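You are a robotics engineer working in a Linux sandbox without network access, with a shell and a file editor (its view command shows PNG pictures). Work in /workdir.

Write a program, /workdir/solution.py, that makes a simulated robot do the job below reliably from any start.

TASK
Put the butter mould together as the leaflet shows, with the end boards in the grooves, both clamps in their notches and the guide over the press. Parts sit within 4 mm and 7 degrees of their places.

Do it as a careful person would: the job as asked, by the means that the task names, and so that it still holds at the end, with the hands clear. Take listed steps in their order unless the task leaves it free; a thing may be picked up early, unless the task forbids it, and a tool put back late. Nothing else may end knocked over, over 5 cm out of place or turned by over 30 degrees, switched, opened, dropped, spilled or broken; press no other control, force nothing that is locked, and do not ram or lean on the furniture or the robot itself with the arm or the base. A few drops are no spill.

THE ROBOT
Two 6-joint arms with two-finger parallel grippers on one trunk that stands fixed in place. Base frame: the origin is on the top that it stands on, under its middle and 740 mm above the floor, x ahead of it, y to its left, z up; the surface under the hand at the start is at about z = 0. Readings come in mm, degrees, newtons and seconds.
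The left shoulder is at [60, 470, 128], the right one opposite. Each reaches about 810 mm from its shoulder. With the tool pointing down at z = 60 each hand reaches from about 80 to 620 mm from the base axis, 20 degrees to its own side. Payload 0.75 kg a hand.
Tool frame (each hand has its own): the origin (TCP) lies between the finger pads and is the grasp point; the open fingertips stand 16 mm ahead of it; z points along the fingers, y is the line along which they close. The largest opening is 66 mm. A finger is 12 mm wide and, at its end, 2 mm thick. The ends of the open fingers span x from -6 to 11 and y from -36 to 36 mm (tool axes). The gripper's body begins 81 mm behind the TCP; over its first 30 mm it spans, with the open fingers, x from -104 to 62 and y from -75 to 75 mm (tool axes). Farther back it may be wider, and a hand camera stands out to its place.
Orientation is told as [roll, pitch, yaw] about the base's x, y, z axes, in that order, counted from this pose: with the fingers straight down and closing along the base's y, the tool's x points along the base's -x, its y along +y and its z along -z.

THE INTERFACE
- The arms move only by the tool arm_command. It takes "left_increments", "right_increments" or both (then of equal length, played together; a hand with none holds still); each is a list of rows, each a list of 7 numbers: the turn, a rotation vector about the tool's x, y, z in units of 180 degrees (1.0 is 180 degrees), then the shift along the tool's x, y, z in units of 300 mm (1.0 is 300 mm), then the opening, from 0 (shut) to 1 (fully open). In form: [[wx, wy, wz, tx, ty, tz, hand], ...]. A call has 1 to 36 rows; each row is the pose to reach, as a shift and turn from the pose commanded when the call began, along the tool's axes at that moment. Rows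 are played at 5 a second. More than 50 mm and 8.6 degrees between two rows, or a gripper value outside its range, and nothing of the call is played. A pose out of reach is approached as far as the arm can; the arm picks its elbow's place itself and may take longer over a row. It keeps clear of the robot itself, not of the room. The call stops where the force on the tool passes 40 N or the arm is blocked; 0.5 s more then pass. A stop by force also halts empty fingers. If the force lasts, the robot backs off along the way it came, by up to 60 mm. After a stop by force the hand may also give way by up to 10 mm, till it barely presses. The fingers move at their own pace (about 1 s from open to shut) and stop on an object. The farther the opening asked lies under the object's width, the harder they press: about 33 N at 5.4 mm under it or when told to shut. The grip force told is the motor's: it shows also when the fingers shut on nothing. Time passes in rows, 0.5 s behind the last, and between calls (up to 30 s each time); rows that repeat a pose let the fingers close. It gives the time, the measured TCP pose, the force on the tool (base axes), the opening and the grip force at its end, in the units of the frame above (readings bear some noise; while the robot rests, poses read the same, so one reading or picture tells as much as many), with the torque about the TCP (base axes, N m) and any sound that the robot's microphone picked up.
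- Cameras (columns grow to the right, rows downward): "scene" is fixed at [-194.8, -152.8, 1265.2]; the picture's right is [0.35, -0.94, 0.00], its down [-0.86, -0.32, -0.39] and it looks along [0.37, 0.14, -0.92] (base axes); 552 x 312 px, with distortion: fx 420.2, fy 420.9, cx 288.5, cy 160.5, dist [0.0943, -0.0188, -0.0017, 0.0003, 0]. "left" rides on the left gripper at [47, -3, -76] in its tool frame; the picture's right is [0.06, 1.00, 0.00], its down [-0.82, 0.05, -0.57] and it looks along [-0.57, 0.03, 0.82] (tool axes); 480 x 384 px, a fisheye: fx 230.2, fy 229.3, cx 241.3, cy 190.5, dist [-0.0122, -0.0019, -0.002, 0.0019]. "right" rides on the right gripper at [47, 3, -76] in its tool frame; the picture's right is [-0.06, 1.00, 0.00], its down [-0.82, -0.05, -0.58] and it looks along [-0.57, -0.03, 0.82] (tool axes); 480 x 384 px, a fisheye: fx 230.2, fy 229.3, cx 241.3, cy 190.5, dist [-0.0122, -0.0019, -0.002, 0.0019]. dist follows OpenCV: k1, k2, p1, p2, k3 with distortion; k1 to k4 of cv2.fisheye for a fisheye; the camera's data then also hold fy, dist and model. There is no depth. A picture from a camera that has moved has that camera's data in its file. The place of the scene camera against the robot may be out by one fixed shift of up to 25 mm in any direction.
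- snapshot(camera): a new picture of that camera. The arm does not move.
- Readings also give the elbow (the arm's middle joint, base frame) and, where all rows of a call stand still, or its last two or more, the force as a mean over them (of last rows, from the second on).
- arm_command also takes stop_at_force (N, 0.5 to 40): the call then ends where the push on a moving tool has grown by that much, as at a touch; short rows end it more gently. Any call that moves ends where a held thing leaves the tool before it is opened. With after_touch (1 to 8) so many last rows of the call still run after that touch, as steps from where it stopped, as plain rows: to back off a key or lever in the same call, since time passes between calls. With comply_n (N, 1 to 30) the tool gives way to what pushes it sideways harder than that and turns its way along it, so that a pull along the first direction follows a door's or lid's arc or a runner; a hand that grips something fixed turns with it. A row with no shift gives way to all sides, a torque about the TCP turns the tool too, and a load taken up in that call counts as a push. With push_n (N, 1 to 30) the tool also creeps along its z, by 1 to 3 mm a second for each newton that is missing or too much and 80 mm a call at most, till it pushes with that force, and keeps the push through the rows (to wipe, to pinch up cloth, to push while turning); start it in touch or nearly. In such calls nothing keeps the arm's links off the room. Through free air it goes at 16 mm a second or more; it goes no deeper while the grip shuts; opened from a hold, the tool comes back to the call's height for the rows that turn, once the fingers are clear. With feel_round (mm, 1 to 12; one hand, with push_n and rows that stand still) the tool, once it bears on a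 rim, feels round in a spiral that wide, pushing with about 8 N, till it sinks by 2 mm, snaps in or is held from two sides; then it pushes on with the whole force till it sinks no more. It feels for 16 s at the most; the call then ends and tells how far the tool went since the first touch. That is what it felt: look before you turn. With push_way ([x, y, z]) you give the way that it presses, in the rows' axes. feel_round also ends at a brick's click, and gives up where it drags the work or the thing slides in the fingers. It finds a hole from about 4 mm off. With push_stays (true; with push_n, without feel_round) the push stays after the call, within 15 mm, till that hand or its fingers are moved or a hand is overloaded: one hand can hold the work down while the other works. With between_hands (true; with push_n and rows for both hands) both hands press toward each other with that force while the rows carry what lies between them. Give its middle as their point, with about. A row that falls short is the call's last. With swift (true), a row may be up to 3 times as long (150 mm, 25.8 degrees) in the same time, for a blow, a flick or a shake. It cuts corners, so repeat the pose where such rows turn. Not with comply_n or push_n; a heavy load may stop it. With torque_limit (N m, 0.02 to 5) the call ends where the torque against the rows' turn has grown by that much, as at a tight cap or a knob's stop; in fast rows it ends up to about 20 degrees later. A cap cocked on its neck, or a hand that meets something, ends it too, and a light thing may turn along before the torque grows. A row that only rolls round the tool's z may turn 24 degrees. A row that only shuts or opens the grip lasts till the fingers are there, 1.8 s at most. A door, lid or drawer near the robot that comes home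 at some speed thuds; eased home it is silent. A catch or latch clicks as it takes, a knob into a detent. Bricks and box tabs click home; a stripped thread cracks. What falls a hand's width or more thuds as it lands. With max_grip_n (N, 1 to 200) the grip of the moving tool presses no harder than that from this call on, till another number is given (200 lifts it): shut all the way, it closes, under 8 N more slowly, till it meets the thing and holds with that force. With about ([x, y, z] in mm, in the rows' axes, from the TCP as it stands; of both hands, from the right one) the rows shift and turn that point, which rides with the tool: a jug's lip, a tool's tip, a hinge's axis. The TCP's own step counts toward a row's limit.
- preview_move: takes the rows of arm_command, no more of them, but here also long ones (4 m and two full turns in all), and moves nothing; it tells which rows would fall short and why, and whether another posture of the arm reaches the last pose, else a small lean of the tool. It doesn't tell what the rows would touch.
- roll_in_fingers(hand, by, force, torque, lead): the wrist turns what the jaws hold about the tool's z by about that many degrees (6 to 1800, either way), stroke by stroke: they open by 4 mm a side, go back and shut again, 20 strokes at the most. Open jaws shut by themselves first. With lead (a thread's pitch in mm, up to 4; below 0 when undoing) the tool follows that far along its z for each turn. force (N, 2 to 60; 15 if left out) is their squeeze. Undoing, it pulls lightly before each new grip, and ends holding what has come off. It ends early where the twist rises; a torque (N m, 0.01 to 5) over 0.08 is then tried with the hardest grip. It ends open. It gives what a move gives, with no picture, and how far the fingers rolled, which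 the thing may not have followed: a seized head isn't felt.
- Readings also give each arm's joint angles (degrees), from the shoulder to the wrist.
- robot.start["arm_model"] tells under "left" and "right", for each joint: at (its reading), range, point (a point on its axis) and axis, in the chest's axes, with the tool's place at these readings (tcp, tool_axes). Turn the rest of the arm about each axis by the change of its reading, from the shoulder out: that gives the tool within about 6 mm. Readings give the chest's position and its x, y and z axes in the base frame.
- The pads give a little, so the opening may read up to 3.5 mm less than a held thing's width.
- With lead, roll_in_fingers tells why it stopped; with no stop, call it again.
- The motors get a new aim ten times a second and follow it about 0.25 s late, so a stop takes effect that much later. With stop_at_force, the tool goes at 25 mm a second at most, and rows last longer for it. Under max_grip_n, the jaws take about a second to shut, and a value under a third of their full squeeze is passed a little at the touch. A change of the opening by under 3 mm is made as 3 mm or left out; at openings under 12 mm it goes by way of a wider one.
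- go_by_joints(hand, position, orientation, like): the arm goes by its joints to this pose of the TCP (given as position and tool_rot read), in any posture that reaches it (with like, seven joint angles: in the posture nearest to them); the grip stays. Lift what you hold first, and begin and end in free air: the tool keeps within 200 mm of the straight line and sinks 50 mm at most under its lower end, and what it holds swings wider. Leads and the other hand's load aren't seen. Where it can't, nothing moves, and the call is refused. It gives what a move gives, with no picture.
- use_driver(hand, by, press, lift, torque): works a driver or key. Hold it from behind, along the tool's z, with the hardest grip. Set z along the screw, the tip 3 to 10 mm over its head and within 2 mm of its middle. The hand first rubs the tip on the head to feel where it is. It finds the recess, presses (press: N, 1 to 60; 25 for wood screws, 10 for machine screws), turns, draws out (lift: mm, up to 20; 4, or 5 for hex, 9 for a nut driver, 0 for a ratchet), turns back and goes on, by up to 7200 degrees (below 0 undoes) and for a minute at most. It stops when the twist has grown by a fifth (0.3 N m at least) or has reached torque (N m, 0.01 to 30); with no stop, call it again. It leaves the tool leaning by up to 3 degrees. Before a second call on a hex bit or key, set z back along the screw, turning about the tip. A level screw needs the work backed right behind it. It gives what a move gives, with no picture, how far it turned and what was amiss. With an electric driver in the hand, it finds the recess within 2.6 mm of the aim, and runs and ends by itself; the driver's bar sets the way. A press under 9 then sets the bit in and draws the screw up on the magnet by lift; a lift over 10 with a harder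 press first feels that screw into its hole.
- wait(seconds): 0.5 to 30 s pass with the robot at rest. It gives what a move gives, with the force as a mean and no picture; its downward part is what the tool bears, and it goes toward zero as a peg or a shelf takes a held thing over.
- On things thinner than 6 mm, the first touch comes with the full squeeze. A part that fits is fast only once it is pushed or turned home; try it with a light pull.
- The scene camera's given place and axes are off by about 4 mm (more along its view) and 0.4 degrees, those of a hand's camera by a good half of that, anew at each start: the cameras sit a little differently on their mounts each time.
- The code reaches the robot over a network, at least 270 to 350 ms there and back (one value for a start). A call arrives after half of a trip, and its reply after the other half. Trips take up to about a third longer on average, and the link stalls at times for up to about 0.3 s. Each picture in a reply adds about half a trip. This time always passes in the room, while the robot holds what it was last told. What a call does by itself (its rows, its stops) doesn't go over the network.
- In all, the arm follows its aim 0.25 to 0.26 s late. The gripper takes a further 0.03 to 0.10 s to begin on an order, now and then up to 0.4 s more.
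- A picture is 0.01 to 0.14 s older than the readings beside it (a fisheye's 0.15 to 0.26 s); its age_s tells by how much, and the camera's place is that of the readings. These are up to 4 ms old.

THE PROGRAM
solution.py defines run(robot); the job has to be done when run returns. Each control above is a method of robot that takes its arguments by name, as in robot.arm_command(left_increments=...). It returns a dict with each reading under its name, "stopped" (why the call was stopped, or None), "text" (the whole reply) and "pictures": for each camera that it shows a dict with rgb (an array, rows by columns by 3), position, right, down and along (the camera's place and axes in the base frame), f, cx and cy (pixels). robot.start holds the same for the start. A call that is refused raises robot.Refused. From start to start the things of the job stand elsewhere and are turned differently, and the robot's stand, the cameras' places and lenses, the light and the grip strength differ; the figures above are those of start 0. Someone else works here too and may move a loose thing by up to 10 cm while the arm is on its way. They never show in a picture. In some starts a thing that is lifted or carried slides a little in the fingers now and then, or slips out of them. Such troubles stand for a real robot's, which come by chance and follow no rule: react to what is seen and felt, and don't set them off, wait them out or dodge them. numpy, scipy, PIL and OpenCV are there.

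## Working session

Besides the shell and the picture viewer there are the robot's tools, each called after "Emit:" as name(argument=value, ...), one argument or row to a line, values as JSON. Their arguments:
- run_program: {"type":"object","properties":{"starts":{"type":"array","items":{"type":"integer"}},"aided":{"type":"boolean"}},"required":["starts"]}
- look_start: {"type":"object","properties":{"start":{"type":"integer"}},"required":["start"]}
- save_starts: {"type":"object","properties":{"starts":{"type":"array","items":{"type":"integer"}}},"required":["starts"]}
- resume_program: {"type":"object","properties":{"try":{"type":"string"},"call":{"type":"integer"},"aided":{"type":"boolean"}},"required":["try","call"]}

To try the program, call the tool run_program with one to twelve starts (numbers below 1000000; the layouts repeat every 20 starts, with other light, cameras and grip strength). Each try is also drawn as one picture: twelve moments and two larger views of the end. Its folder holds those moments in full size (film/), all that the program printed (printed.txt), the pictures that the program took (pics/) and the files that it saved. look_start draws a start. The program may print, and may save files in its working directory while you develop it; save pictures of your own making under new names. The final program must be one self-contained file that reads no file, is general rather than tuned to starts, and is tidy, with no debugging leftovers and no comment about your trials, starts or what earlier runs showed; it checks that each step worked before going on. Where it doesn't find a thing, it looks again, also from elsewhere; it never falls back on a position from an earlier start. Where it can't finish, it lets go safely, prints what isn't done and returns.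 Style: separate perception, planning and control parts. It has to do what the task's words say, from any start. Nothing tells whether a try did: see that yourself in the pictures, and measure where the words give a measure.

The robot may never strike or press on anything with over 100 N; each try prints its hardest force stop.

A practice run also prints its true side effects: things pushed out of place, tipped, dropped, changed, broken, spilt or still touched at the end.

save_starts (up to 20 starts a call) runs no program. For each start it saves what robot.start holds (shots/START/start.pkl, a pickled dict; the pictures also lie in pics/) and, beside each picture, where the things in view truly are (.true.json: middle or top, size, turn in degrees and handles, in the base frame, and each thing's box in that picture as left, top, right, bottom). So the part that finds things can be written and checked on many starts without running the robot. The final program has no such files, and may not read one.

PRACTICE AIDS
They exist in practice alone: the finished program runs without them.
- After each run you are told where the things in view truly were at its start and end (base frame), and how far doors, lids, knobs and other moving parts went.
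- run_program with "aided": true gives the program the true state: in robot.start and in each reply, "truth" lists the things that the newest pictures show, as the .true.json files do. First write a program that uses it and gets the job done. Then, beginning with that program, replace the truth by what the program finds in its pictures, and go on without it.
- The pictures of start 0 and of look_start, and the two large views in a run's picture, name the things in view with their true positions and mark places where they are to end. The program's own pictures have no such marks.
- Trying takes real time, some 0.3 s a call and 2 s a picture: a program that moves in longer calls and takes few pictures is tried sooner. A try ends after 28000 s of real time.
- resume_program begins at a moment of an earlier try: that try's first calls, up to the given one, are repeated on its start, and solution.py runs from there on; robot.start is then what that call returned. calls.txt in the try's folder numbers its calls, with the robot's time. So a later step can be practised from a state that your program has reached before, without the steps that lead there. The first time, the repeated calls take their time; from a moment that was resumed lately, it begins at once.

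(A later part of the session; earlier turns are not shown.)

```bash
cd /workdir && cat src/p6_arm.py src/p7_plan.py
```

```text
# ======================================================================================
# Control: moving a soft arm
# ======================================================================================

class Trouble(Exception):
    """A step didn't work out; what is said tells why."""


def read_pose(reply, side):
    rotation = Rotation.from_euler("xyz", reply[side + "_tool_rot"], degrees=True).as_matrix()
    return pose(reply[side + "_position"], rotation) @ DOWN


class Arm:
    """Moves one arm to true poses.

    A joint stops short of its command by its friction, so the command leads in the way the joint is
    going. What is still missing after a move through free air is added to the next commands.
    """

    FRICTION = np.array([0.18, 0.75, 0.2, 0.1, 0.15, 0.18])
    SMALLEST = np.array([0.07, 0.3, 0.12, 0.12, 0.12, 0.12])

    def __init__(self, robot, side, mount):
        self.robot, self.side, self.mount = robot, side, mount
        self.opening, self.lead, self.sag = FULL_OPENING, np.zeros(6), np.zeros(6)
        self._read(robot.start)
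        self.command = tool_pose(side, self.joints)

    @property
    def tool(self):
        return self.mount.tool(self.joints)

    def _read(self, reply):
        self.told, self.width = read_pose(reply, self.side), reply[self.side + "_grip_width"]
        self.joints = joint_angles(self.side, self.told)

    def _play(self, poses):
        """Command the poses, one a row. If the robot ends the call early, its command is where it stands."""
        for first in range(0, len(poses), 36):
            steps = [inverse(self.command) @ each for each in poses[first:first + 36]]
            rows = [[*Rotation.from_matrix(step[:3, :3]).as_rotvec() / np.pi, *step[:3, 3] / 300,
                     self.opening / FULL_OPENING] for step in steps]
            try:
                reply = self.robot.arm_command(**{self.side + "_increments": np.array(rows).tolist()})
            except self.robot.Refused as refusal:
                raise Trouble(f"the {self.side} arm refused to move: {refusal}") from refusal
            self._read(reply)
            self.command = poses[first:first + 36][-1]
            if reply["stopped"] or "out of reach" in reply["text"]:
                self.command, self.lead = tool_pose(self.side, self.joints - self.sag), np.zeros(6)
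                raise Trouble(f"the {self.side} arm was stopped: {reply['stopped'] or 'out of reach'}")

    def follow(self, path, touching=False):
        """Pass through joint positions, a row for each."""
        poses, previous = [], self.joints
        moving = np.abs(np.array(path) - self.joints).max(0) > self.SMALLEST
        for joints in path:
            change = np.where(moving, joints - previous, 0.0)
            self.lead = np.clip(self.lead + change / 0.08, -1.0, 1.0)
            if touching:
                self.lead[1] = 1.0
            last, goal = poses[-1] if poses else self.command, tool_pose(self.side, joints + self.lead * self.FRICTION - self.sag)
            mm, degrees = distance(last, goal)
            poses += between(last, goal, int(max(mm / 48, degrees / 8.3)) + 1)
            previous = joints
        far = np.abs(path[-1] - self.joints).max() > 3.0
        self._play(poses + 2 * poses[-1:])
        if not touching:
            self.sag = np.clip(self.sag + (0.8 if far else 0.5) * (self.joints - path[-1]), -3.0, 3.0)

    def line(self, start, goal, step):
        """Joint positions along a straight way between two tool poses."""
        mm, degrees = distance(start, goal)
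        return [self.mount.joints(each) for each in between(start, goal, int(max(mm / step, 5 * degrees / step)) + 1)]

    def move(self, goal, step=8.0, touching=False):
        """Go straight to a tool pose, at so many mm a row."""
        path = self.line(self.tool, goal, step)
        if min(map(slack, path)) < min(-4.0, slack(self.joints) - 0.5):
            raise Trouble(f"the {self.side} arm can't reach there")
        self.follow(path, touching)

    def raised(self, tool, height):
        """The tool pose that much higher, drawn in toward the shoulder as far as the arm needs."""
        inward = unit((shoulder(self.side) - tool[:3, 3]) * (1, 1, 0))
        for way in range(0, 200, 4):
            higher = pose(way * inward + (0, 0, height)) @ tool
            joints = self.mount.joints(higher)
            if joints[2] > 26 and joints[4] < 121:
                break
        return higher

    def travel(self, goal, cruise, step=40.0):
        """Go to a tool pose by way of a height: up, across by the joints, and down."""
        ends = []
        for tool in (self.tool, goal):
            rise = max(cruise - tool[2, 3], 0.0)
            ends.append([self.mount.joints(self.raised(tool, rise * k / 6) if k and rise else tool) for k in range(7)])
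        corners = np.array([self.joints] + ends[0][1:] + ends[1][::-1])
        speeds = np.array([9.0, 9.0, 9.0, 6.0, 6.0, 5.2])
        length = np.concatenate([[0.0], np.cumsum(np.linalg.norm(np.diff(corners, axis=0) * speeds, axis=1) + 1e-6)])
        count = int(length[-1] / step) + 3
        pace = np.minimum(np.minimum(np.arange(count) + 1.0, count - np.arange(count)), 3.0)
        way = np.cumsum(pace) / pace.sum() * length[-1]
        self.follow(list(np.array([np.interp(way, length, column) for column in corners.T]).T))

    def relax(self):
        """Stop pressing on whatever the tool touches."""
        self.lead = np.zeros(6)
        goal = tool_pose(self.side, self.joints - self.sag)
        self._play(between(self.command, goal, int(distance(self.command, goal)[0] / 10) + 1))

    def set_opening(self, opening):
        """Open or shut the fingers, and wait till they are there."""
        rows = 2 + int(abs(opening - self.width) / 13)
        self.opening = opening
        self._play([self.command] * rows)


# ======================================================================================
# Planning: where the parts belong, how to take them, and where the base should stand
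# ======================================================================================

@dataclass(frozen=True)
class Handling:
    """How a kind of part is pinched and put in."""

    width: float                                   # between the fingers
    tips: float                                    # height of the fingertips in the part's frame
    angles: tuple                                  # turns about z of the closing line, from the y axis
    gates: tuple                                   # heights over its seat at which it has to fit into something
    play: tuple                                    # how exactly it has to arrive there, along and across
    last: float = 2.5                              # the height from which it slides home by its own weight
    release: float = 11.0                          # by so much the fingers open to let it go
    offsets: tuple = (0.0,)                        # places of the pinch along the part


HANDLING = {"side": Handling(14.0, 42.0, (0, 180), (9.0,), (1.4, 0.9), release=24.0),
            "end": Handling(10.0, 36.0, (0, 180), (65.0,), (1.0, 0.7), 11.0, 20.0, (0.0, -7.0, 7.0, -13.0, 13.0)),
            "clamp": Handling(14.0, 29.0, (0, 180), (28.0, 8.0), (1.2, 0.6)),
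            "press": Handling(28.0, 76.0, tuple(range(0, 360, 15)), (65.0,), (0.9, 0.9), release=16.0),
            "guide": Handling(48.0, 15.0, tuple(a + b for a in (0, 180) for b in range(-45, 46, 15)), (35.0, 12.0), (1.0, 1.0))}
HOVER = 18.0                                       # the height over a gate from which the seat is looked at
LIFT = 32.0                                        # the height at which a taken part is looked at


def half_turns(kind):
    """The turns that leave a part looking the same."""
    return [np.eye(4)] if kind == "side" else [np.eye(4), turn("z", 180)]


def seat_error(belief, name, seat):
    """(mm, degrees) between a part and a seat of the base."""
    body = belief[name]
    middle, place = pose(body.shape.middle), belief["base"].frame @ SEATS[seat]
    return min((distance(body.frame @ middle, place @ half @ middle) for half in half_turns(body.kind)),
               key=lambda error: error[1])


def seat_frame(belief, seat, seated):
    """Where a part belongs, going by where the parts that take it truly stand."""
    base, frame = belief["base"].frame, SEATS[seat]
    if kind_of(seat) == "side":
        return base @ shift(y=0.2 * np.sign(frame[1, 3])) @ frame

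    def top(other, x=0.0):
        body = belief[seated[other]]
        return apply(inverse(base) @ body.frame, (x, 0, body.shape.high[2]))

    near, far = top("side -y", frame[0, 3]), top("side +y", -frame[0, 3])
    middle, yaw = (near + far) / 2, math.degrees(math.atan2(near[0] - far[0], far[1] - near[1]))
    if seat == "press":
        middle[0], yaw = (top("end -x")[0] + top("end +x")[0]) / 2, yaw / 2
    if seat == "guide":
        middle, yaw = (middle * (0, 1, 0) + top("press") * (2, 1, 0)) / 2, 0.0
    return base @ shift(middle[0], middle[1], frame[2, 3]) @ turn("z", yaw) @ pose(rotation=frame[:3, :3])


def pinch(tips, angle, tilt):
    """The tool's pose with its fingertips at a point, turned about z and tilted about the closing line."""
    return pose(tips) @ turn("z", angle) @ turn("y", tilt) @ DOWN @ shift(z=-FINGERTIP)


def clearance(belief, points, *ignored):
    """The least distance of points from the things, the table, the robot's pole and the leaflet."""
    gaps = [body.shape.gap(apply(inverse(body.frame), points)) for body in belief.others(*ignored)]
    ahead = apply(inverse(belief["mat"].frame), points)[:, 0]
    return min(gaps + [points[:, 2].min(), np.hypot(points[:, 0], points[:, 1]).min() - 50,
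                       (175 + 0.6 * points[:, 2] - ahead).min()])


def rack_clearance(belief, points):
    return RACKS.gap(apply(inverse(belief["mat"].frame), points * (1, 1, 0) + (0, 0, MAT_TOP + 6)))


def hand_clearance(belief, tool, opening, *ignored):
    """The room round the fingers; the palm has to keep farther off."""
    fingers = clearance(belief, apply(tool, np.vstack(finger_points(opening))), *ignored)
    return min(fingers, clearance(belief, apply(tool, PALM.skin)) - 8.0)


def strain(arm, tools):
    """What it costs an arm to take these poses; infinite if it can't."""
    joints = [arm.mount.joints(tool) for tool in tools]
    least = min(map(slack, joints))
    return np.inf if least < 4.0 else 40.0 / (least - 2.0) + 0.01 * max(abs(q[5]) for q in joints)


@dataclass(frozen=True)
class Grasp:
    arm: Arm
    hold: np.ndarray                               # the tool's pose in the part's frame
    width: float
    opening: float


def fitting_opening(belief, name, hold, width):
    """The widest opening with which the fingers can come down round a part; None if there is none."""
    tool, openings = belief[name].frame @ hold, [min(width + room, FULL_OPENING) for room in (40, 24, 16, 11)]
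    gaps = [min(hand_clearance(belief, shift(z=up) @ tool, opening, name) for up in (0, 14, 28)) for opening in openings]
    best = int(np.argmax(np.minimum(gaps, 5.0)))
    return openings[best] if gaps[best] > 0.4 else None


def holds(kind):
    """The pinches of a standing part, each with what it costs."""
    handling = HANDLING[kind]
    for angle, tilt, offset in itertools.product(handling.angles, range(-42, 43, 6), handling.offsets):
        hold = pinch((offset, 0, handling.tips + 4 * abs(math.sin(math.radians(tilt)))), angle, tilt)
        cost = (tilt / 12) ** 2 + abs(wrap(angle, 180)) / 45 + abs(offset) / 12
        if kind == "end":                          # its lean shows only if the camera sees its narrow face
            cost += max(0.0, SHAPES[kind].high[0] + 20 - abs(apply(hold, LENS)[0])) / 4
        yield hold, cost


def plan_grasp(belief, arms, name, goals):
    """The easiest way to take a standing part and put it at one of the goals, each (label, frame).

    Returns the grasp, the goal's label and the half turn to put the part in with; None if there is no way.
    """
    body, handling, options = belief[name], HANDLING[kind_of(name)], []
    for arm, (hold, cost) in itertools.product(arms, holds(body.kind)):
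        cost += strain(arm, [shift(z=up) @ body.frame @ hold for up in (0, LIFT + 15)]) / 2
        if cost < np.inf:
            for (label, frame), half in itertools.product(goals, half_turns(body.kind)):
                putting = strain(arm, [frame @ shift(z=up) @ half @ hold for up in (0, handling.gates[0] + HOVER)])
                options.append((cost + putting, arm, hold, label, half, frame @ half @ hold))
    for cost, arm, hold, label, half, tool in sorted(options, key=lambda option: option[0])[:150]:
        if cost < np.inf and hand_clearance(belief, tool, handling.width + handling.release, name) > 0.0:
            opening = fitting_opening(belief, name, hold, handling.width)
            if opening:
                return Grasp(arm, hold, handling.width, opening), label, half
    return None


def free_place(belief, arm, name, hold, keep_clear=()):
    """The nearest roomy place on the mat where an arm can stand what it holds; None if there is none."""
    body, mat = belief[name], belief["mat"].frame
    taken = [Body("base", frame) for frame in (belief["base"].frame, *keep_clear)]
    raised = body.shape.skin * (1, 1, 0) + (0, 0, 8)
    places = [mat @ shift(x, y, MAT_TOP) @ turn("z", yaw) for x in range(-130, 131, 20) for y in range(-250, 251, 20)
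              for yaw in range(0, 360, 30)]
    places.sort(key=lambda frame: np.dot(distance(body.frame, frame), (1.0, 0.6)))
    for margin in (30.0, 20.0, 10.0):
        for frame in places:
            if (np.abs(apply(inverse(mat) @ frame, body.shape.corners)[:, :2]) > MAT_HALF - 5).any():
                continue
            points = apply(frame, raised)
            if (min(other.shape.gap(apply(inverse(other.frame), points), 60.0) for other in taken) >= 1.5 * margin
                    and min(clearance(belief, points + (0, 0, 12), name, "mat"), rack_clearance(belief, points)) >= margin
                    and strain(arm, [shift(z=up) @ frame @ hold for up in (0, 50)]) < 6.0
                    and hand_clearance(belief, frame @ hold, HANDLING[body.kind].width + 24, name, "mat") >= margin / 2):
                return frame
    return None


def plan_handover(belief, arms, name):
    """How to stand up a clamp that lies on its side: one hand lifts it by the bar and offers it to the other.

    Returns the first hand's grasp, the frame in which the clamp is offered and the second hand's grasp.
    """
    body, bar, options = belief[name], (CLAMP_LEG + SHAPES["clamp"].high[2]) / 2, []
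    flip = turn("z", 0 if body.frame[2, 1] > 0 else 180)
    for giver, taker in itertools.permutations(arms):
        offers = [shift(x, 0, 215) @ turn("z", yaw + (180 if giver.side == "right" else 0)) @ turn("x", 45)
                  for x in (280, 340) for yaw in (0, -25, 25)]
        for along, angle, tilt in itertools.product((-27, 27), (0, 180), (0, -12, 12, -24, 24)):
            hold = shift(along, -4.0 + abs(tilt) / 12, bar) @ turn("x", -90) @ pinch((0, 0, 0), angle, tilt)
            lifting = strain(giver, [shift(z=up) @ body.frame @ flip @ hold for up in (0, LIFT + 15)])
            for offer, other_angle in itertools.product(offers if lifting < np.inf else (), (0, 180)):
                other = pinch((-along, 0, CLAMP_LEG + 4), other_angle, 0)
                cost = strain(giver, [offer @ hold]) + strain(taker, [offer @ shift(z=up) @ other for up in (0, 50)])
                options.append((lifting + cost + (tilt / 12) ** 2, giver, hold, offer, taker, other))
    for cost, giver, hold, offer, taker, other in sorted(options, key=lambda option: option[0])[:200]:
        opening = fitting_opening(belief, name, flip @ hold, 18.0) if cost < np.inf else None
        if opening:
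            return Grasp(giver, flip @ hold, 18.0, opening), offer @ flip, Grasp(taker, flip @ other, 14.0, 46.0)
    return None


def workable(belief, arms, base, seats, tilts):
    """Whether the base would stand firm there, with every seat in reach of the arm on its parts' side."""
    loads = apply(inverse(belief["mat"].frame) @ base, [(x, y, 0) for x in (-68, 68) for y in (-44, 44)])
    if (np.abs(loads[:, :2]) > MAT_HALF).any():
        return False
    for seat in seats:
        handling = HANDLING[kind_of(seat)]
        hover = base @ SEATS[seat] @ shift(z=handling.gates[0] + HOVER)
        arm = arms["left" if kind_of(seat) in ("side", "press") else "right"]
        angles = (0,) if len(handling.angles) == 2 else (0, -45, 45)
        if not any(arm.mount.joints(hover @ pinch((0, 0, handling.tips), angle, tilt))[2] > 31
                   for angle in angles for tilt in tilts):
            return False
    return True


def plan_base_move(belief, arms, ignored=()):
    """The nearest workable place that the base can be moved to by its rim: (grasp, frame), or None."""
    start = belief["base"].frame
    level = shift(start[0, 3], start[1, 3], MAT_TOP) @ turn("z", heading(start))
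    moves = itertools.product(range(-144, 145, 12), range(-144, 145, 12), range(-90, 91, 10))
    moves = sorted(moves, key=lambda move: math.hypot(move[0], move[1], 1.2 * move[2]))
    skin = SHAPES["base"].skin
    skin = skin[(np.abs(skin[:, :2]) > (104, 64)).any(1) & (skin[:, 2] > 8)]

    def room(frame):
        points = apply(frame, skin)
        return min(clearance(belief, points, "base", "mat", *ignored), rack_clearance(belief, points))

    for tilts, margin in (((0, -10, 10), 14.0), ((0, -20, 20), 6.0), ((0, -20, 20, -32, 32), 3.0)):
        for x, y, yaw in moves:
            goal = shift(x, y) @ level @ turn("z", yaw)
            if not (workable(belief, arms, shift(x=-6) @ goal, (), tilts) and workable(belief, arms, goal, SEATS, tilts)):
                continue
            if room(goal) < margin or min(map(room, between(level, goal, 8))) < min(4.0, room(level) - 0.5):
                continue
            grasp = rim_grasp(belief, arms, [start] + between(level, goal, 3), ignored)
            if grasp:
                return grasp, goal
    return None


def rim_grasp(belief, arms, frames, ignored):
    """The easiest pinch of the base's rim, one finger in a slot, that can follow it through the frames."""
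    options = []
    for arm, y, x, angle, tilt in itertools.product(arms.values(), (-59, 59), (0, -30, 30), (0, 180), (0, -12, 12)):
        hold = pinch((x, y, SLOT_FLOOR + 2.0 + abs(tilt) / 12), angle, tilt)
        tools = [frame @ hold for frame in frames]
        rolls = [arm.mount.joints(tool)[5] for tool in tools]
        if np.ptp(rolls) < 150:
            cost = strain(arm, tools + [shift(z=50) @ tools[0], shift(z=50) @ tools[-1]])
            options.append((cost + (tilt / 8) ** 2 + abs(x) / 20 + tools[0][0, 3] / 20, arm, hold, tools))
    for cost, arm, hold, tools in sorted(options, key=lambda option: option[0]):
        if cost < np.inf and all(hand_clearance(belief, tool, 30.0, "base", "mat", *ignored) > 6.0 for tool in tools):
            return Grasp(arm, hold, 18.0, 30.0)
    return None


def plan_clearing(belief, arms):
    """A loose part that keeps the base from a workable place, with the frames that the base would pass."""
    loose = [name for name in belief.bodies if kind_of(name) in ("clamp", "press", "guide")]
    plan = plan_base_move(belief, arms, loose)
    if plan is None or not loose:
        return None
    way = between(belief["base"].frame, plan[1], 4)
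    return min(loose, key=lambda name: min(SHAPES["base"].gap(apply(inverse(frame) @ belief[name].frame,
                                                                     belief[name].shape.skin)) for frame in way)), way


def viewpoint(arms, spot, range_, swing=0.0):
    """An arm and a tool pose from which the hand's camera looks at a spot; None if there is none."""
    options = []
    for arm, tilt, yaw in itertools.product(arms, range(0, -41, -10), (0, -30, 30)):
        away = spot - shoulder(arm.side)
        tool = pinch((0, 0, 0), math.degrees(math.atan2(away[1], away[0])) + swing + yaw, tilt)
        tool = pose(spot - apply(tool, LENS + range_ * np.array([-0.2, 0.0, 1.0]))) @ tool
        if tool[2, 3] > 140:
            options.append((strain(arm, [tool]) + (tilt / 20) ** 2 + abs(yaw) / 30 + np.linalg.norm(away) / 100, arm, tool))
    cost, arm, tool = min(options, key=lambda option: option[0], default=(np.inf, None, None))
    return (arm, tool) if cost < np.inf else None
```

```bash
cd /workdir && cat src/p8_hands.py
```

```text
# ======================================================================================
# Control: handling the things, with a look at every step
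# ======================================================================================

class Hands:
    """Both arms, guided by their cameras."""

    def __init__(self, robot):
        mounts = {}
        for side in SIDES:
            camera = Camera(side, robot.start["pictures"][side])
            mounts[side] = HandMount(side, find_lens(camera, inverse(read_pose(robot.start, side)) @ camera.told))
        self.belief = Belief({"scene": FixedMount(), **mounts})
        self.eyes = Eyes(robot, self.belief)
        self.arms = {side: Arm(robot, side, mounts[side]) for side in SIDES}
        self.camera = None                         # the newest picture of a hand

    def held_by(self, arm):
        return self.belief.held.get(arm.side, [None])[0]

    def carried(self, arm):
        """The pose of what an arm holds, in its tool's frame."""
        return arm.mount.lens @ self.belief.held[arm.side][1]

    # ---- getting about

    def go(self, arm, goal):
        """Take an arm to a tool pose, with the other arm out of the way."""
        for other in self.arms.values():
            if other is not arm:
                self.park(other)
        self.cross(arm, goal)

    def cross(self, arm, goal):
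        """Take an arm to a tool pose, passing over everything."""
        name, below = self.held_by(arm), FINGERTIP + 4
        if name:
            points = apply(self.carried(arm), self.belief[name].shape.corners)
            below = max(-(points @ tool[2, :3]).min() for tool in (arm.tool, goal))
        others = self.belief.others(*map(self.held_by, self.arms.values()))
        tops = [apply(body.frame, body.shape.corners)[:, 2].max() for body in others]
        near = np.linalg.norm((goal - arm.tool)[:2, 3]) < 20 and distance(arm.tool, goal)[1] < 12
        arm.travel(goal, 0.0 if near else min(max(tops + [115.0]), 140.0) + below + 22, 30.0 if name else 42.0)

    def park(self, arm):
        goal = pose(shoulder(arm.side) + (260, 20 * SIDES[arm.side], 110)) @ DOWN
        if distance(arm.tool, goal)[0] > 60:
            self.cross(arm, goal)

    # ---- looking

    def look(self, arm, wanted=None):
        """Take a picture with a hand; tells for each thing in view whether it is where it is believed."""
        self.camera = self.eyes.picture(arm.side, arm.told, arm.width)
        return self.eyes.track(self.camera, wanted)

    def inspect(self, spot, range_, wanted=None, swing=0.0, arms=None):
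        """Look at a spot with an empty hand; None if no hand gets there."""
        view = viewpoint([arm for arm in arms or self.arms.values() if not self.held_by(arm)], spot, range_, swing)
        if view is None:
            return None
        arm, tool = view
        arm.opening = FULL_OPENING
        self.go(arm, tool)
        return self.look(arm, wanted)

    def overview(self):
        """A picture of the scene camera, with the arms out of its way."""
        for arm in self.arms.values():
            self.park(arm)
        return self.eyes.picture("scene")

    def find_again(self, name):
        """Search for a thing: in the newest picture, from the scene camera, then from all round."""
        belief, eyes = self.belief, self.eyes
        last = belief[name].middle if name in belief.bodies else None
        if last is not None and self.camera is not None and eyes.find(self.camera, name, last, 150.0):
            return
        if eyes.find(self.overview(), name):
            return
        spots = [apply(belief["mat"].frame, (x, y, 0)) for y in (0, -270, 270) for x in (-90, 90)]
        for spot in ([] if last is None else [last]) + spots:
            if self.inspect(spot, 290.0) is not None and eyes.find(self.camera, name):
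                return
        raise Trouble(f"the {name} can't be found")

    # ---- taking

    def approach(self, name, plan):
        """Bring a hand over a thing and see it there. plan() gives the grasp first, with whatever else."""
        for _ in range(5):
            planned = plan()
            if planned is None:
                raise Trouble(f"there is no way to take the {name}")
            grasp, believed = planned[0], self.belief[name].frame
            grasp.arm.opening = FULL_OPENING
            self.go(grasp.arm, self.above(name, grasp, 34.0))
            if not self.look(grasp.arm, name).get(name):
                self.find_again(name)
            elif max(distance(believed, self.belief[name].frame)) < 12.0:
                return planned
        raise Trouble(f"the {name} can't be seen well enough")

    def above(self, name, grasp, gap=None):
        """The tool's pose for a grasp, or with the fingertips a gap over the thing."""
        body = self.belief[name]
        tool = body.frame @ grasp.hold
        if gap is None:
            return tool
        top = apply(body.frame, body.shape.corners)[:, 2].max()
        return grasp.arm.raised(tool, top + gap - apply(tool, (0, 0, FINGERTIP))[2])

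    def take(self, name, grasp):
        """From over a thing: come down round it and shut the fingers on it."""
        arm, believed = grasp.arm, self.belief[name].frame
        arm.opening = grasp.opening
        arm.move(self.above(name, grasp, 12.0))
        if not self.look(arm, name).get(name) or max(distance(believed, self.belief[name].frame)) > 12.0:
            raise Trouble(f"the {name} is no longer under the hand")
        if np.linalg.norm((self.above(name, grasp) - arm.tool)[:2, 3]) > 2.0:
            arm.move(self.above(name, grasp, 8.0))
        self.grip(name, grasp)

    def grip(self, name, grasp):
        """Move the open fingers round a thing and shut them."""
        arm, goal = grasp.arm, self.above(name, grasp)
        for _ in range(4):
            arm.move(goal, 6.0)
            miss = np.abs((inverse(goal) @ arm.tool)[:3, 3])
            if (miss < (2.5, 1.2, 1.5)).all() and distance(goal, arm.tool)[1] < 0.8:
                break
        if miss.max() > 5.0:
            raise Trouble(f"the fingers don't get round the {name}")
        tool = arm.tool
        arm.set_opening(0.0)
        if not -5.0 < arm.width - grasp.width < 2.5:
            raise Trouble(f"the fingers have shut to {arm.width:.0f} mm, not on the {name}")
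        self.eyes.grab(arm.side, name, tool, grasp.hold)

    def lift(self, name, grasp):
        """Take a thing and see it hang in the fingers."""
        self.take(name, grasp)
        grasp.arm.move(grasp.arm.raised(grasp.arm.tool, LIFT), 6.0)
        self.check_hold(grasp.arm)

    def check_hold(self, arm, wanted=None):
        """Look how a thing hangs in the fingers, and where a wanted thing is."""
        name = self.held_by(arm)
        if arm.width < HANDLING[kind_of(name)].width - 6.0:
            raise Trouble(f"the {name} has slipped out")
        return self.look(arm, wanted)

    # ---- letting go

    def let_go(self, arm, room=11.0):
        """Open the fingers by so much and draw them up off whatever is between them."""
        arm.relax()
        if self.held_by(arm):
            self.eyes.release(arm.side, arm.tool)
        arm.set_opening(min(max(arm.width + room, arm.opening), FULL_OPENING))
        arm.move(arm.raised(arm.tool, 48.0), 7.0)
        arm.opening = FULL_OPENING

    def put_down(self, arm, keep_clear=()):
        """Stand what an arm holds on a free place of the mat."""
        name = self.held_by(arm)
        self.belief[name].frame = arm.tool @ self.carried(arm)
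        frame = free_place(self.belief, arm, name, inverse(self.carried(arm)), keep_clear)
        if frame is None:
            raise Trouble(f"there is no free place for the {name}")
        self.go(arm, arm.raised(frame @ inverse(self.carried(arm)), LIFT + 10))
        for height in (HOVER, 7.0):
            self.check_hold(arm)
            arm.move(shift(z=height) @ frame @ inverse(self.carried(arm)), 4.0)
        arm.move(shift(z=-3.0) @ frame @ inverse(self.carried(arm)), 2.0, touching=True)
        self.let_go(arm, HANDLING[kind_of(name)].release)
        self.look(arm, name)

    def shift_base(self, grasp, goal):
        """From over the base: pinch its rim and carry it, just off the mat, to a new place."""
        arm = grasp.arm
        self.take("base", grasp)
        start, hold = self.belief["base"].frame, inverse(self.carried(arm))
        level = shift(*start[:2, 3], MAT_TOP) @ turn("z", heading(start))
        for frame in [level, *between(level, goal, int(np.dot(distance(level, goal), (1.0, 1.5)) / 40) + 1)]:
            tool = shift(z=9.0) @ frame @ hold
            arm.move(tool, 5.0, touching=frame is not level)
            if distance(arm.tool, tool)[0] > 18.0:
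                break
        frame = arm.tool @ inverse(hold)
        level = shift(*frame[:2, 3], MAT_TOP) @ turn("z", heading(frame))
        arm.move(shift(z=-1.0) @ level @ hold, 3.0, touching=True)
        self.let_go(arm, 9.0)
        self.belief.put("base", level, spread((3.0, 3.0, 0.7), (0.5, 0.5, 3.0)))

    def straighten(self, name, grasp, upright):
        """Stand a leaning side up in its slot, by shutting the fingers round it."""
        arm, tool = grasp.arm, upright @ grasp.hold
        astride = pose(0.4 * (self.belief[name].middle - apply(upright, SHAPES["side"].middle)) * (1, 1, 0)) @ tool
        arm.opening = FULL_OPENING
        self.go(arm, arm.raised(astride, 55.0))
        arm.move(shift(z=10.0) @ astride, 5.0)
        arm.move(shift(z=10.0) @ tool, 2.0)
        arm.set_opening(grasp.width + 3.0)
        self.let_go(arm, HANDLING["side"].release)
        self.belief.attach(name, upright, "base", spread(0.8, (3.0, 0.3, 0.4), upright))

    def hand_over(self, name, giving, offer, taking):
        """Offer a held thing in a frame and take it with the other hand."""
        giver, taker = giving.arm, taking.arm
        self.go(giver, offer @ inverse(self.carried(giver)))
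        self.check_hold(giver)
        taker.opening = taking.opening
        self.cross(taker, self.belief[name].frame @ taking.hold @ shift(z=-70.0))
        self.look(taker)
        taker.move(self.belief[name].frame @ taking.hold @ shift(z=-30.0))
        self.check_hold(giver)
        self.look(taker)
        self.grip(name, taking)
        del self.belief.held[giver.side]
        giver.set_opening(min(giver.width + 22.0, FULL_OPENING))
        giver.move(giver.tool @ shift(z=-60.0))
        giver.opening = FULL_OPENING
        self.park(giver)
        self.belief.loosen([name], spread(2.0, 2.0))
        self.check_hold(taker)


class Insertion:
    """Lowers a held part into its seat, gate by gate; heights count from the seat.

    It is never pressed: where it comes to bear on something it is lifted, looked at and tried again.
    """

    TRIES = ((0, 0), (0, 0), (0, 1.1), (0, -1.1), (1.3, 0), (-1.3, 0), (0, 2.0), (0, -2.0))
    LEAD = 5.0                                     # so far the arm aims below the part at a gate

    def __init__(self, hands, arm, place):
        self.hands, self.arm, self.place = hands, arm, place    # place() gives the seat's frame
        self.name = hands.held_by(arm)
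        self.handling, shape = HANDLING[kind_of(self.name)], hands.belief[self.name].shape
        self.feet = np.array([(x, y, 0) for x in (shape.low[0], shape.high[0]) for y in (shape.low[1], shape.high[1])])
        self.stance = np.eye(4)                    # how the part is meant to hang, in the seat's frame

    def tool(self, height):
        return self.place() @ shift(z=height) @ self.stance @ inverse(self.hands.carried(self.arm))

    def offsets(self):
        """How far the part's lower corners are from where they would be at height zero."""
        frame = inverse(self.place()) @ self.arm.tool @ self.hands.carried(self.arm)
        return apply(frame, self.feet) - apply(self.stance, self.feet)

    def height(self):
        return float(self.offsets()[:, 2].mean())

    def lined_up(self, factor=1.0):
        return (np.abs(self.offsets()[:, :2]).max(0) < factor * np.array(self.handling.play)).all()

    def look(self):
        """Whether the mould shows where it is believed to be."""
        verdict = self.hands.check_hold(self.arm, "base")
        return np.mean([verdict[name] for name in self.hands.eyes.group("base") if name in verdict] or [1.0]) > 0.3

    def run(self):
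        self.arrive()
        for gate in self.handling.gates:
            for miss in self.TRIES:
                if self.pass_gate(gate, shift(*miss)):
                    break
                self.arm.move(shift(z=gate + 12.0 - self.offsets()[:, 2].min()) @ self.arm.tool, 4.0)
                self.hands.eyes.disturb()
            else:
                raise Trouble(f"the {self.name} doesn't go in")
        if not self.descend(self.handling.last):
            raise Trouble(f"the {self.name} sticks above its seat")

    def arrive(self):
        """Bring the part over its seat and see the mould under it."""
        for _ in range(3):
            self.hands.go(self.arm, self.arm.raised(self.tool(self.handling.gates[0] + HOVER), 8.0))
            if not (self.look() or self.look()):
                self.hands.find_again("base")
            elif np.abs(self.offsets()[:, :2]).max() < 20:
                return
        raise Trouble("the mould can't be seen well enough")

    def pass_gate(self, gate, miss):
        """Aim so far beside a gate and lower the part through it."""
        if kind_of(self.name) == "side":
            passed = self.tilt_in(gate, miss)
        else:
            self.stance = miss
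            self.line_up(gate)
            passed = self.sink(gate - 5.0)
        self.stance = np.eye(4)
        self.look()
        return passed and self.offsets()[:, 2].max() < gate - 2.0

    def tilt_in(self, gate, miss):
        """Dip one corner of a side into the slot, draw it to the slot's end, and lower the other one."""
        def tilted(end, outward, degrees):
            corner = shift(x=end * SHAPES["side"].high[0])
            return miss @ shift(x=end * outward) @ corner @ turn("y", end * degrees) @ inverse(corner)

        def ease(end):
            self.stance = tilted(end, -3.0, 3.5)
            return slack(self.arm.mount.joints(self.tool(gate + 10.0)))

        end = max((-1, 1), key=ease)
        self.stance = tilted(end, -3.0, 3.5)
        self.line_up(gate)
        if not self.sink(gate - 5.0):
            return False
        for self.stance in (tilted(end, 2.5, 3.5), tilted(end, 2.5, 0.0)):
            self.arm.move(self.tool(gate - 6.5), 2.0, touching=True)
        return True

    def line_up(self, gate):
        """Hover exactly over a gate, coming down a little with every correction."""
        if self.height() > gate + 14.0:
            self.arm.move(self.tool(gate + 11.0), 4.0)
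        for _ in range(3):
            self.look()
            if self.height() < gate - 3.0 or (self.height() < gate + 10.0 and self.lined_up(1.3)):
                return
            for _ in range(4):
                height = self.height()
                self.arm.move(self.tool(np.clip(height - 1.5, min(max(height, gate + 3.0), gate + 4.5), gate + 8.5)), 3.0)
                if self.lined_up():
                    break

    def sink(self, height):
        """Lower the part to a height with little force; False if it comes to bear on something before."""
        while self.height() > height + 1.0:
            before = self.height()
            self.arm.move(self.tool(max(before - self.LEAD, height - 2.5)), 2.0, touching=True)
            if self.height() > max(before - 0.6, height + 1.0):
                return False
        return True

    def descend(self, height):
        """Lower the part between what guides it, keeping it in the middle."""
        while self.height() > height + 8.0:
            aim = max(self.height() - 14.0, height + 5.0)
            self.arm.move(self.tool(aim), 4.0)
            if self.height() > aim + 6.0:
                return False
            self.look()
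        return self.sink(height + 1.0)
```

```bash
cd /workdir && cat src/p9_job.py src/wrap.py src/dev.py src/stats.py src/t_plan.py; ls; ls tries* 2>/dev/null | tail -30
```

```text
# ======================================================================================
# Planning: the job, step by step
# ======================================================================================

class Job:
    SETBACKS = 8                                   # after so many the program gives up

    def __init__(self, robot):
        self.hands = Hands(robot)
        self.belief, self.eyes, self.arms = self.hands.belief, self.hands.eyes, self.hands.arms

    def missing(self):
        return [seat for seat in SEATS if seat not in self.eyes.seated]

    def run(self):
        for _ in range(self.SETBACKS):
            try:
                self.free_hands()
                self.assemble()
                break
            except Trouble as trouble:
                print("Setback:", trouble)
        try:
            self.free_hands()
            for arm in self.arms.values():
                self.hands.park(arm)
        except Trouble as trouble:
            print("The hands can't be cleared:", trouble)
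        print("Not in place: " + ", ".join(self.missing()) if self.missing() else "The mould is put together.")

    def assemble(self):
        if "mat" not in self.belief.bodies:
            self.survey()
        if not self.eyes.seated:
            self.settle_base()
        while self.missing():
            self.fit_part(kind_of(self.missing()[0]))

    def free_hands(self):
        """After a setback: stand down what is still held, and lift the open fingers clear."""
        for arm in self.arms.values():
            name = self.hands.held_by(arm)
            if name and name != "base":
                arm.set_opening(0.0)
                if arm.width < HANDLING[kind_of(name)].width - 6.0:
                    self.eyes.lose(arm.side)
                else:
                    self.hands.put_down(arm)
            if arm.opening < FULL_OPENING or self.hands.held_by(arm):
                self.hands.let_go(arm)

    def survey(self):
        """Find the mat and whatever else the scene camera shows."""
        camera = self.hands.overview()
        if not self.eyes.find_mat(camera):
            raise Trouble("the mat can't be found")
        for name in NAMES:
            if name not in self.belief.bodies:
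                self.eyes.find(camera, name)

    def locate(self, name):
        if name not in self.belief.bodies:
            self.hands.find_again(name)

    def settle_base(self):
        """See with both hands that the base stands firmly on the mat and in reach; if not, move it there."""
        belief, hands = self.belief, self.hands
        self.locate("base")
        for side in ("right", "left", None, None, None, None, None):
            arms = [self.arms[side]] if side else None
            seen = hands.inspect(belief["base"].middle + (30, 0, 0), 270.0, "base", arms=arms)
            if seen is not None and not seen.get("base"):
                hands.find_again("base")
            elif side != "right":
                if workable(belief, self.arms, belief["base"].frame, SEATS, (0, -18, 18)):
                    return
                self.move_base()
        raise Trouble("the base can't be brought to a good place")

    def move_base(self):
        """Bring the base to a workable place, or first take a part out of its way."""
        if plan_base_move(self.belief, self.arms):
            self.hands.shift_base(*self.hands.approach("base", lambda: plan_base_move(self.belief, self.arms)))
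            return
        clearing = plan_clearing(self.belief, self.arms)
        if clearing is None:
            raise Trouble("there is no room to move the base")
        self.set_aside(*clearing)

    def set_aside(self, name, keep_clear=()):
        """Stand a part on a free place of the mat."""
        belief, hands = self.belief, self.hands
        if lean(belief[name].frame) > 45:
            giving, offer, taking = hands.approach(name, lambda: plan_handover(belief, self.arms.values(), name))
            hands.lift(name, giving)
            hands.hand_over(name, giving, offer, taking)
        else:
            taking, _, _ = hands.approach(name, lambda: plan_grasp(belief, self.arms.values(), name, [(None, belief[name].frame)]))
            hands.lift(name, taking)
        hands.put_down(taking.arm, keep_clear)

    def fit_part(self, kind):
        """Take a part of this kind and put it into a free seat."""
        belief, hands, seated = self.belief, self.hands, self.eyes.seated
        names = [name for name in NAMES if kind_of(name) == kind and name not in seated.values()]
        for name in names:
            self.locate(name)
        seats = [seat for seat in self.missing() if kind_of(seat) == kind]

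        def plan(part):
            goals = [(seat, seat_frame(belief, seat, seated)) for seat in seats]
            return plan_grasp(belief, self.arms.values(), part, goals) if lean(belief[part].frame) < 45 else None

        name = next((name for name in names if plan(name)), None)
        if name is None:
            self.set_aside(names[0])
            return
        grasp, seat, half = hands.approach(name, lambda: plan(name))
        hands.lift(name, grasp)

        def place():
            return seat_frame(belief, seat, seated) @ half

        Insertion(hands, grasp.arm, place).run()
        hands.let_go(grasp.arm, HANDLING[kind].release)
        self.eyes.seat(name, seat, place())
        grasp.arm.move(grasp.arm.raised(grasp.arm.tool, 15.0))
        hands.look(grasp.arm, "base")
        for seat, part in seated.items():
            if part == name or (kind == "end" and kind_of(part) == "side"):
                seen = self.eyes.examine(hands.camera, part)
                print(f"{part}: {seen} {self.eyes.last[part]} %.1f mm and %.1f degrees from its seat" % seat_error(belief, part, seat))
                if kind_of(part) == "side" and seat_error(belief, part, seat)[1] > 6.0:
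                    upright = seat_frame(belief, seat, seated)
                    hold = inverse(upright) @ upright @ pinch((0, 0, 42.0), 0, 0)
                    options = [(strain(arm, [shift(z=up) @ upright @ hold for up in (0, 55)]) + cost, arm, hold)
                               for arm in self.arms.values() for hold, cost in holds("side")]
                    _, arm, hold = min(options, key=lambda option: option[0])
                    hands.straighten(part, Grasp(arm, hold, 14.0, FULL_OPENING), upright)
                    hands.look(arm, "base")


def run(robot):
    Job(robot).run()


# ---- development wrapper
import pickle, time, traceback
_run = run
_KIND = {'butter mould base':'base','long mould side':'side','mould end board':'end','mould clamp':'clamp','butter press':'press','press guide':'guide','butter mould board':'mat'}
class _Log:
    def __init__(s, robot): s.r = robot; s.start = robot.start; s.log = [("start", {}, robot.start)]; s.Refused = robot.Refused; s.t = 0
    def __getattr__(s, k):
        def f(**kw):
            r = getattr(s.r, k)(**kw); s.log.append((k, kw, r)); s.t = r.get("time", s.t)
            if r.get("stopped") or "out of reach" in r.get("text", ""): print("   TEXT", r["text"][:400].replace("\n", " | "))
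            return r
        return f
def _things(r):
    t = r.get('truth') or []
    return t['things'] if isinstance(t, dict) else t
def _truth(L, B, name):
    c = [t for t in _things(L.log[-1][2]) if _KIND.get(t['name']) == kind_of(name)]
    mat = [t for t in _things(L.start) if _KIND.get(t['name']) == 'mat']
    if not c or not mat or name not in B.bodies: return ''
    G = shift(*mat[0]['centre'][:2]) @ turn('z', wrap(mat[0]['yaw'] + 90, 180)) @ inverse(shift(*B['mat'].frame[:2, 3]) @ turn('z', heading(B['mat'].frame)))
    p = apply(G @ B[name].frame, (0, 0, B[name].shape.high[2] / 2)); t = min(c, key=lambda t: np.linalg.norm(t['centre'] - p))
    return f"{p - t['centre']} {lean(B[name].frame):.1f}/{t['tilt']}"
def _trace(L):
    np.set_printoptions(precision=1, suppress=True, linewidth=200)
    look, follow, opening = Hands.look, Arm.follow, Arm.set_opening
    def tlook(self, arm, wanted=None):
        B = self.belief; before = inverse(B['mat'].frame) @ arm.tool; self.eyes.last.clear(); pre = (B.save(), set(self.eyes.firm), dict(self.eyes.seated), wanted, dict(self.eyes.last_told)); t0 = time.process_time()
        v = look(self, arm, wanted); L.views.append((len(L.log) - 1, B.save(), arm.width, pre)); h = ""
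        for n in (wanted, self.held_by(arm)):
            if n: h += f" |{n} <{self.eyes.last.get(n)}> {_truth(L, B, n)}"
        if arm.side in B.held:
            g = inverse(self.carried(arm)); h += f" hold {g[:3,3]} {Rotation.from_matrix((g@inverse(DOWN))[:3,:3]).as_euler('xyz',degrees=True)}"
        print(f"  #{len(L.log)-1} v{len(L.views)-1} t{L.t:.0f} {arm.side[0]} {time.process_time()-t0:.1f}s d{twist_between(before,inverse(B['mat'].frame)@arm.tool)[:3]}", " ".join(k.upper().replace(" ","") for k, x in v.items() if not x), h, flush=True)
        return v
    def tfollow(self, path, touching=False):
        follow(self, path, touching); t = twist_between(self.mount.tool(path[-1]), self.tool); r = L.log[-1][2]
        print(f"    #{len(L.log)-1} {self.side[0]} n{len(path)}{'T' if touching else ''} at{self.tool[:3,3]} miss{t[:3]}{np.degrees(t[3:])} F{np.array(r[self.side+'_wrist_force'])} w{self.width}", flush=True)
    def topen(self, o):
        opening(self, o); print(f"    #{len(L.log)-1} opening {o:.0f} -> {self.width} f{L.log[-1][2][self.side+'_gripper_force']} at{self.tool[:3,3]}")
    Hands.look, Arm.follow, Arm.set_opening = tlook, tfollow, topen
    for cls, names in ((Job, "fit_part move_base set_aside straighten review"), (Hands, "find_again shift_base straighten take put_down hand_over"), (Insertion, "pass_gate sink descend line_up")):
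        for name in names.split():
            if hasattr(cls, name):
                def make(name, f, cls):
                    def g(self, *a, **k):
                        if cls is not Insertion: print("==", name, [x for x in a if isinstance(x, str)], flush=True)
                        r = f(self, *a, **k)
                        if cls is Insertion: o = self.offsets(); print("   --", name, a[:1], a[1][:2, 3] if len(a) > 1 else "", r, "off", o.mean(0), "ends", o[:2].mean(0), o[2:].mean(0), flush=True)
                        return r
                    return g
                setattr(cls, name, make(name, getattr(cls, name), cls))
import builtins, sys
_out = open("trace.txt", "w") if "/workdir/src" not in sys.path else sys.stdout
def print(*a, **k):
    k.pop("flush", 0); builtins.print(*a, file=_out, flush=True)
    if isinstance(a[0], str) and a[0].startswith(("Setback", "The ", "Not in")): builtins.print(*a)
def run(robot):
    L = _Log(robot); L.views = []; _trace(L)
    try:
        _run(L)
    except Exception:
        traceback.print_exc(file=sys.stdout); print(traceback.format_exc())
    finally:
        if type(robot).__name__ != "Replay": pickle.dump((L.log, L.views), open("log.pkl", "wb"))
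import sys,time,pickle,json,glob; sys.path.insert(0,'/workdir/src')
from viewer import grid,lab,pics
for _f in sorted(glob.glob('/workdir/src/p[0-9]_*.py')): exec(compile(open(_f).read(),_f,'exec'))
np.set_printoptions(linewidth=220,suppress=True,precision=2)
KIND={'butter mould base':'base','long mould side':'side','mould end board':'end','mould clamp':'clamp','butter press':'press','press guide':'guide','butter mould board':'mat'}
def truth_frames(things):
    out={}; n={}
    for t in sorted(things,key=lambda t:abs(t['centre'][1])):
        k=KIND.get(t['name'])
        if not k: continue
        n[k]=n.get(k,0)+1; name=k+(' %d'%n[k] if k in('side','end','clamp') else '')
        yaw=t['yaw']+(90 if k in('end','clamp','guide','mat') else 0)
        F=shift(*t['centre'])@turn('z',yaw)
        if t['tilt']>45: F=F@turn('x',t['tilt'])
        out[name]=F@shift(z=-(11.5 if k=='mat' else SHAPES[k].high[2]/2))
    return out
def shot(n):
    s=pickle.load(open(f'/workdir/shots/{n}/start.pkl','rb')); return s,truth_frames(json.load(open(f'/workdir/shots/{n}/pics/000_scene.true.json'))['things'])
def overlay(cam,bodies,S=2,rgb=None,held=None):
    im=cv2.resize(np.ascontiguousarray(np.clip(cam.rgb if rgb is None else rgb,0,255)[...,::-1].astype(np.uint8)),None,fx=S,fy=S,interpolation=cv2.INTER_CUBIC)
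    m=cv2.resize(cam.usable,None,fx=S,fy=S,interpolation=cv2.INTER_NEAREST); im[m==0]=im[m==0]*.75+[30,0,30]
    for b in bodies:
        o=Outline(cam,b,bodies,held=b.name==held)
        if o.count:
            o.search(cam,3)
            for p,m in zip(o.pixels,o.match()): cv2.circle(im,(int((p[0]+.5)*S),int((p[1]+.5)*S)),1,(255,0,0) if m>.5 else (0,0,255),-1)
    return im
class Run:
        s.log,s.views=pickle.load(open(f'/workdir/runs/{path}/log.pkl','rb')); s.start=s.log[0][2]
        class R: start=s.start
        s.job=Job(R); s.B=s.job.belief; s.E=s.job.eyes
    def cam(s,v):
        i,saved,w=s.views[v][:3]; s.B.restore(saved); (name,p),=s.log[i][2]['pictures'].items()
        c=Camera(name,p); j=i
        while s.log[j][0]=='snapshot': j-=1
        c.told=read_pose(s.log[j][2],name); keep=s.B.save(); s.job.eyes.prepare(c,w); s.B.restore(keep); s.B.aim(c); return c
    def things(s,i):
        while 'truth' not in s.log[i][2]: i-=1
        t=s.log[i][2]['truth']; return t['things'] if isinstance(t,dict) else t
    def show(s,vs,out='/workdir/view/a.png',n=2,S=2,crop=(40,0,440,310)):
        ims=[]
        for v in vs:
            c=s.cam(v); im=overlay(c,s.B.others(),S,held=s.B.held.get(c.name,[0])[0])[crop[1]*S:crop[3]*S,crop[0]*S:crop[2]*S][::-1,::-1]; ims.append(lab(im,v))
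        cv2.imwrite(out,grid(ims,n))
def pe(F): return np.r_[F[:3,3],Rotation.from_matrix(F[:3,:3]).as_euler('xyz',degrees=True)]
def sd(B,n): return np.sqrt(np.diag(B.doubt)[B.rows[n]])*[1,1,1,57.3,57.3,57.3]
import sys,re,glob,os
for d in sorted(sum([glob.glob(f'/workdir/runs/{a}*') for a in sys.argv[1:]],[])):
    f=d+('/trace.txt' if os.path.exists(d+'/trace.txt') else '/printed.txt'); out=''; t=0
    for l in open(f):
        if m:=re.match(r"== fit_part \['(\w)",l): out+=' '+m[1].upper()
        elif m:=re.search(r'pass_gate \((\d+).*\] (True|False)',l): out+='+' if m[2]=='True' else f'-{m[1]}'
        elif m:=re.match(r'== (find_again|shift_base|set_aside|straighten|hand_over|search|review)',l): out+=f' <{m[1]}>'
        elif l.startswith(('Setback','Traceback','Not in','The ')): out+=' !!'+l.strip()[:70]+'!!'
        elif m:=re.match(r'(\w)[\w ]+: (\w+) .* ([\d.]+) mm and ([\d.]+) deg',l): out+=f'({m[3]},{m[4]}{"" if m[2]=="True" else m[2]})'
        if m:=re.search(r' t(\d+) ',l): t=m[1]
    print(d.split('/')[-1],t,out)
exec(open('src/dev.py').read())
class Rb: pass
for n in [int(a) for a in sys.argv[1:]] or range(20):
    s,T=shot(n); t0=time.time(); r=Rb(); r.start=s
    B=Belief({k:HandMount(k,np.eye(4)) for k in SIDES}); arms={k:Arm(r,k,B.mounts[k]) for k in SIDES}
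    for k,f in T.items(): B.put(k,f,spread(1,1))
    out=''
    if not workable(B,arms,T['base'],SEATS,(0,-18,18)):
        p=plan_base_move(B,arms)
        if not p:
            name,way=plan_clearing(B,arms); g,_,_=plan_grasp(B,arms.values(),name,[(None,B[name].frame)])
            f=free_place(B,g.arm,name,g.hold,way); out+='aside %s %s->%s '%(name,B[name].frame[:2,3].round(),f[:2,3].round()); B[name].frame=f
            p=plan_base_move(B,arms)
        g,goal=p; out+='%s%s->%s %.0fmm %.0fdeg yaw %.0f'%(g.arm.side[0],T['base'][:2,3].round(),goal[:2,3].round(),*distance(T['base'],goal),wrap(heading(goal),180)); B['base'].frame=goal
    t1=time.time(); seated={}
    for name in NAMES[2:]:
        if name not in B.bodies: out+=' (skip)'; continue
        if lean(B[name].frame)>45:
            p=plan_handover(B,arms.values(),name)
            if not p: out+=' NOHANDOVER'; break
            f=free_place(B,p[2].arm,name,p[2].hold); out+=' [ho %s o%.0f %s->%s]'%(p[0].arm.side,p[0].opening,B[name].frame[:2,3].round(),f[:2,3].round()); B[name].frame=f
        p=plan_grasp(B,arms.values(),name,[(k,seat_frame(B,k,seated)) for k in SEATS if kind_of(k)==kind_of(name) and k not in seated])
        if not p: out+=' NONE:'+name; break
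        g,seat,half=p; f=seat_frame(B,seat,seated)@half; q=g.arm.mount.joints(shift(z=HANDLING[kind_of(name)].gates[0]+HOVER)@f@g.hold)
        out+=' %s%s:t%.0f,x%.0f,o%.0f,e%.0f'%(name[0],g.arm.side[0].upper(),180-lean(g.hold),apply(g.hold,(0,0,16))[0],g.opening,q[2]); B[name].frame=f; seated[seat]=name
    print(n,out,'%.1f+%.1f'%(t1-t0,time.time()-t1),flush=True)
build.sh
old
pics
runs
shots
solution.py
src
src_v010
start0
view
```

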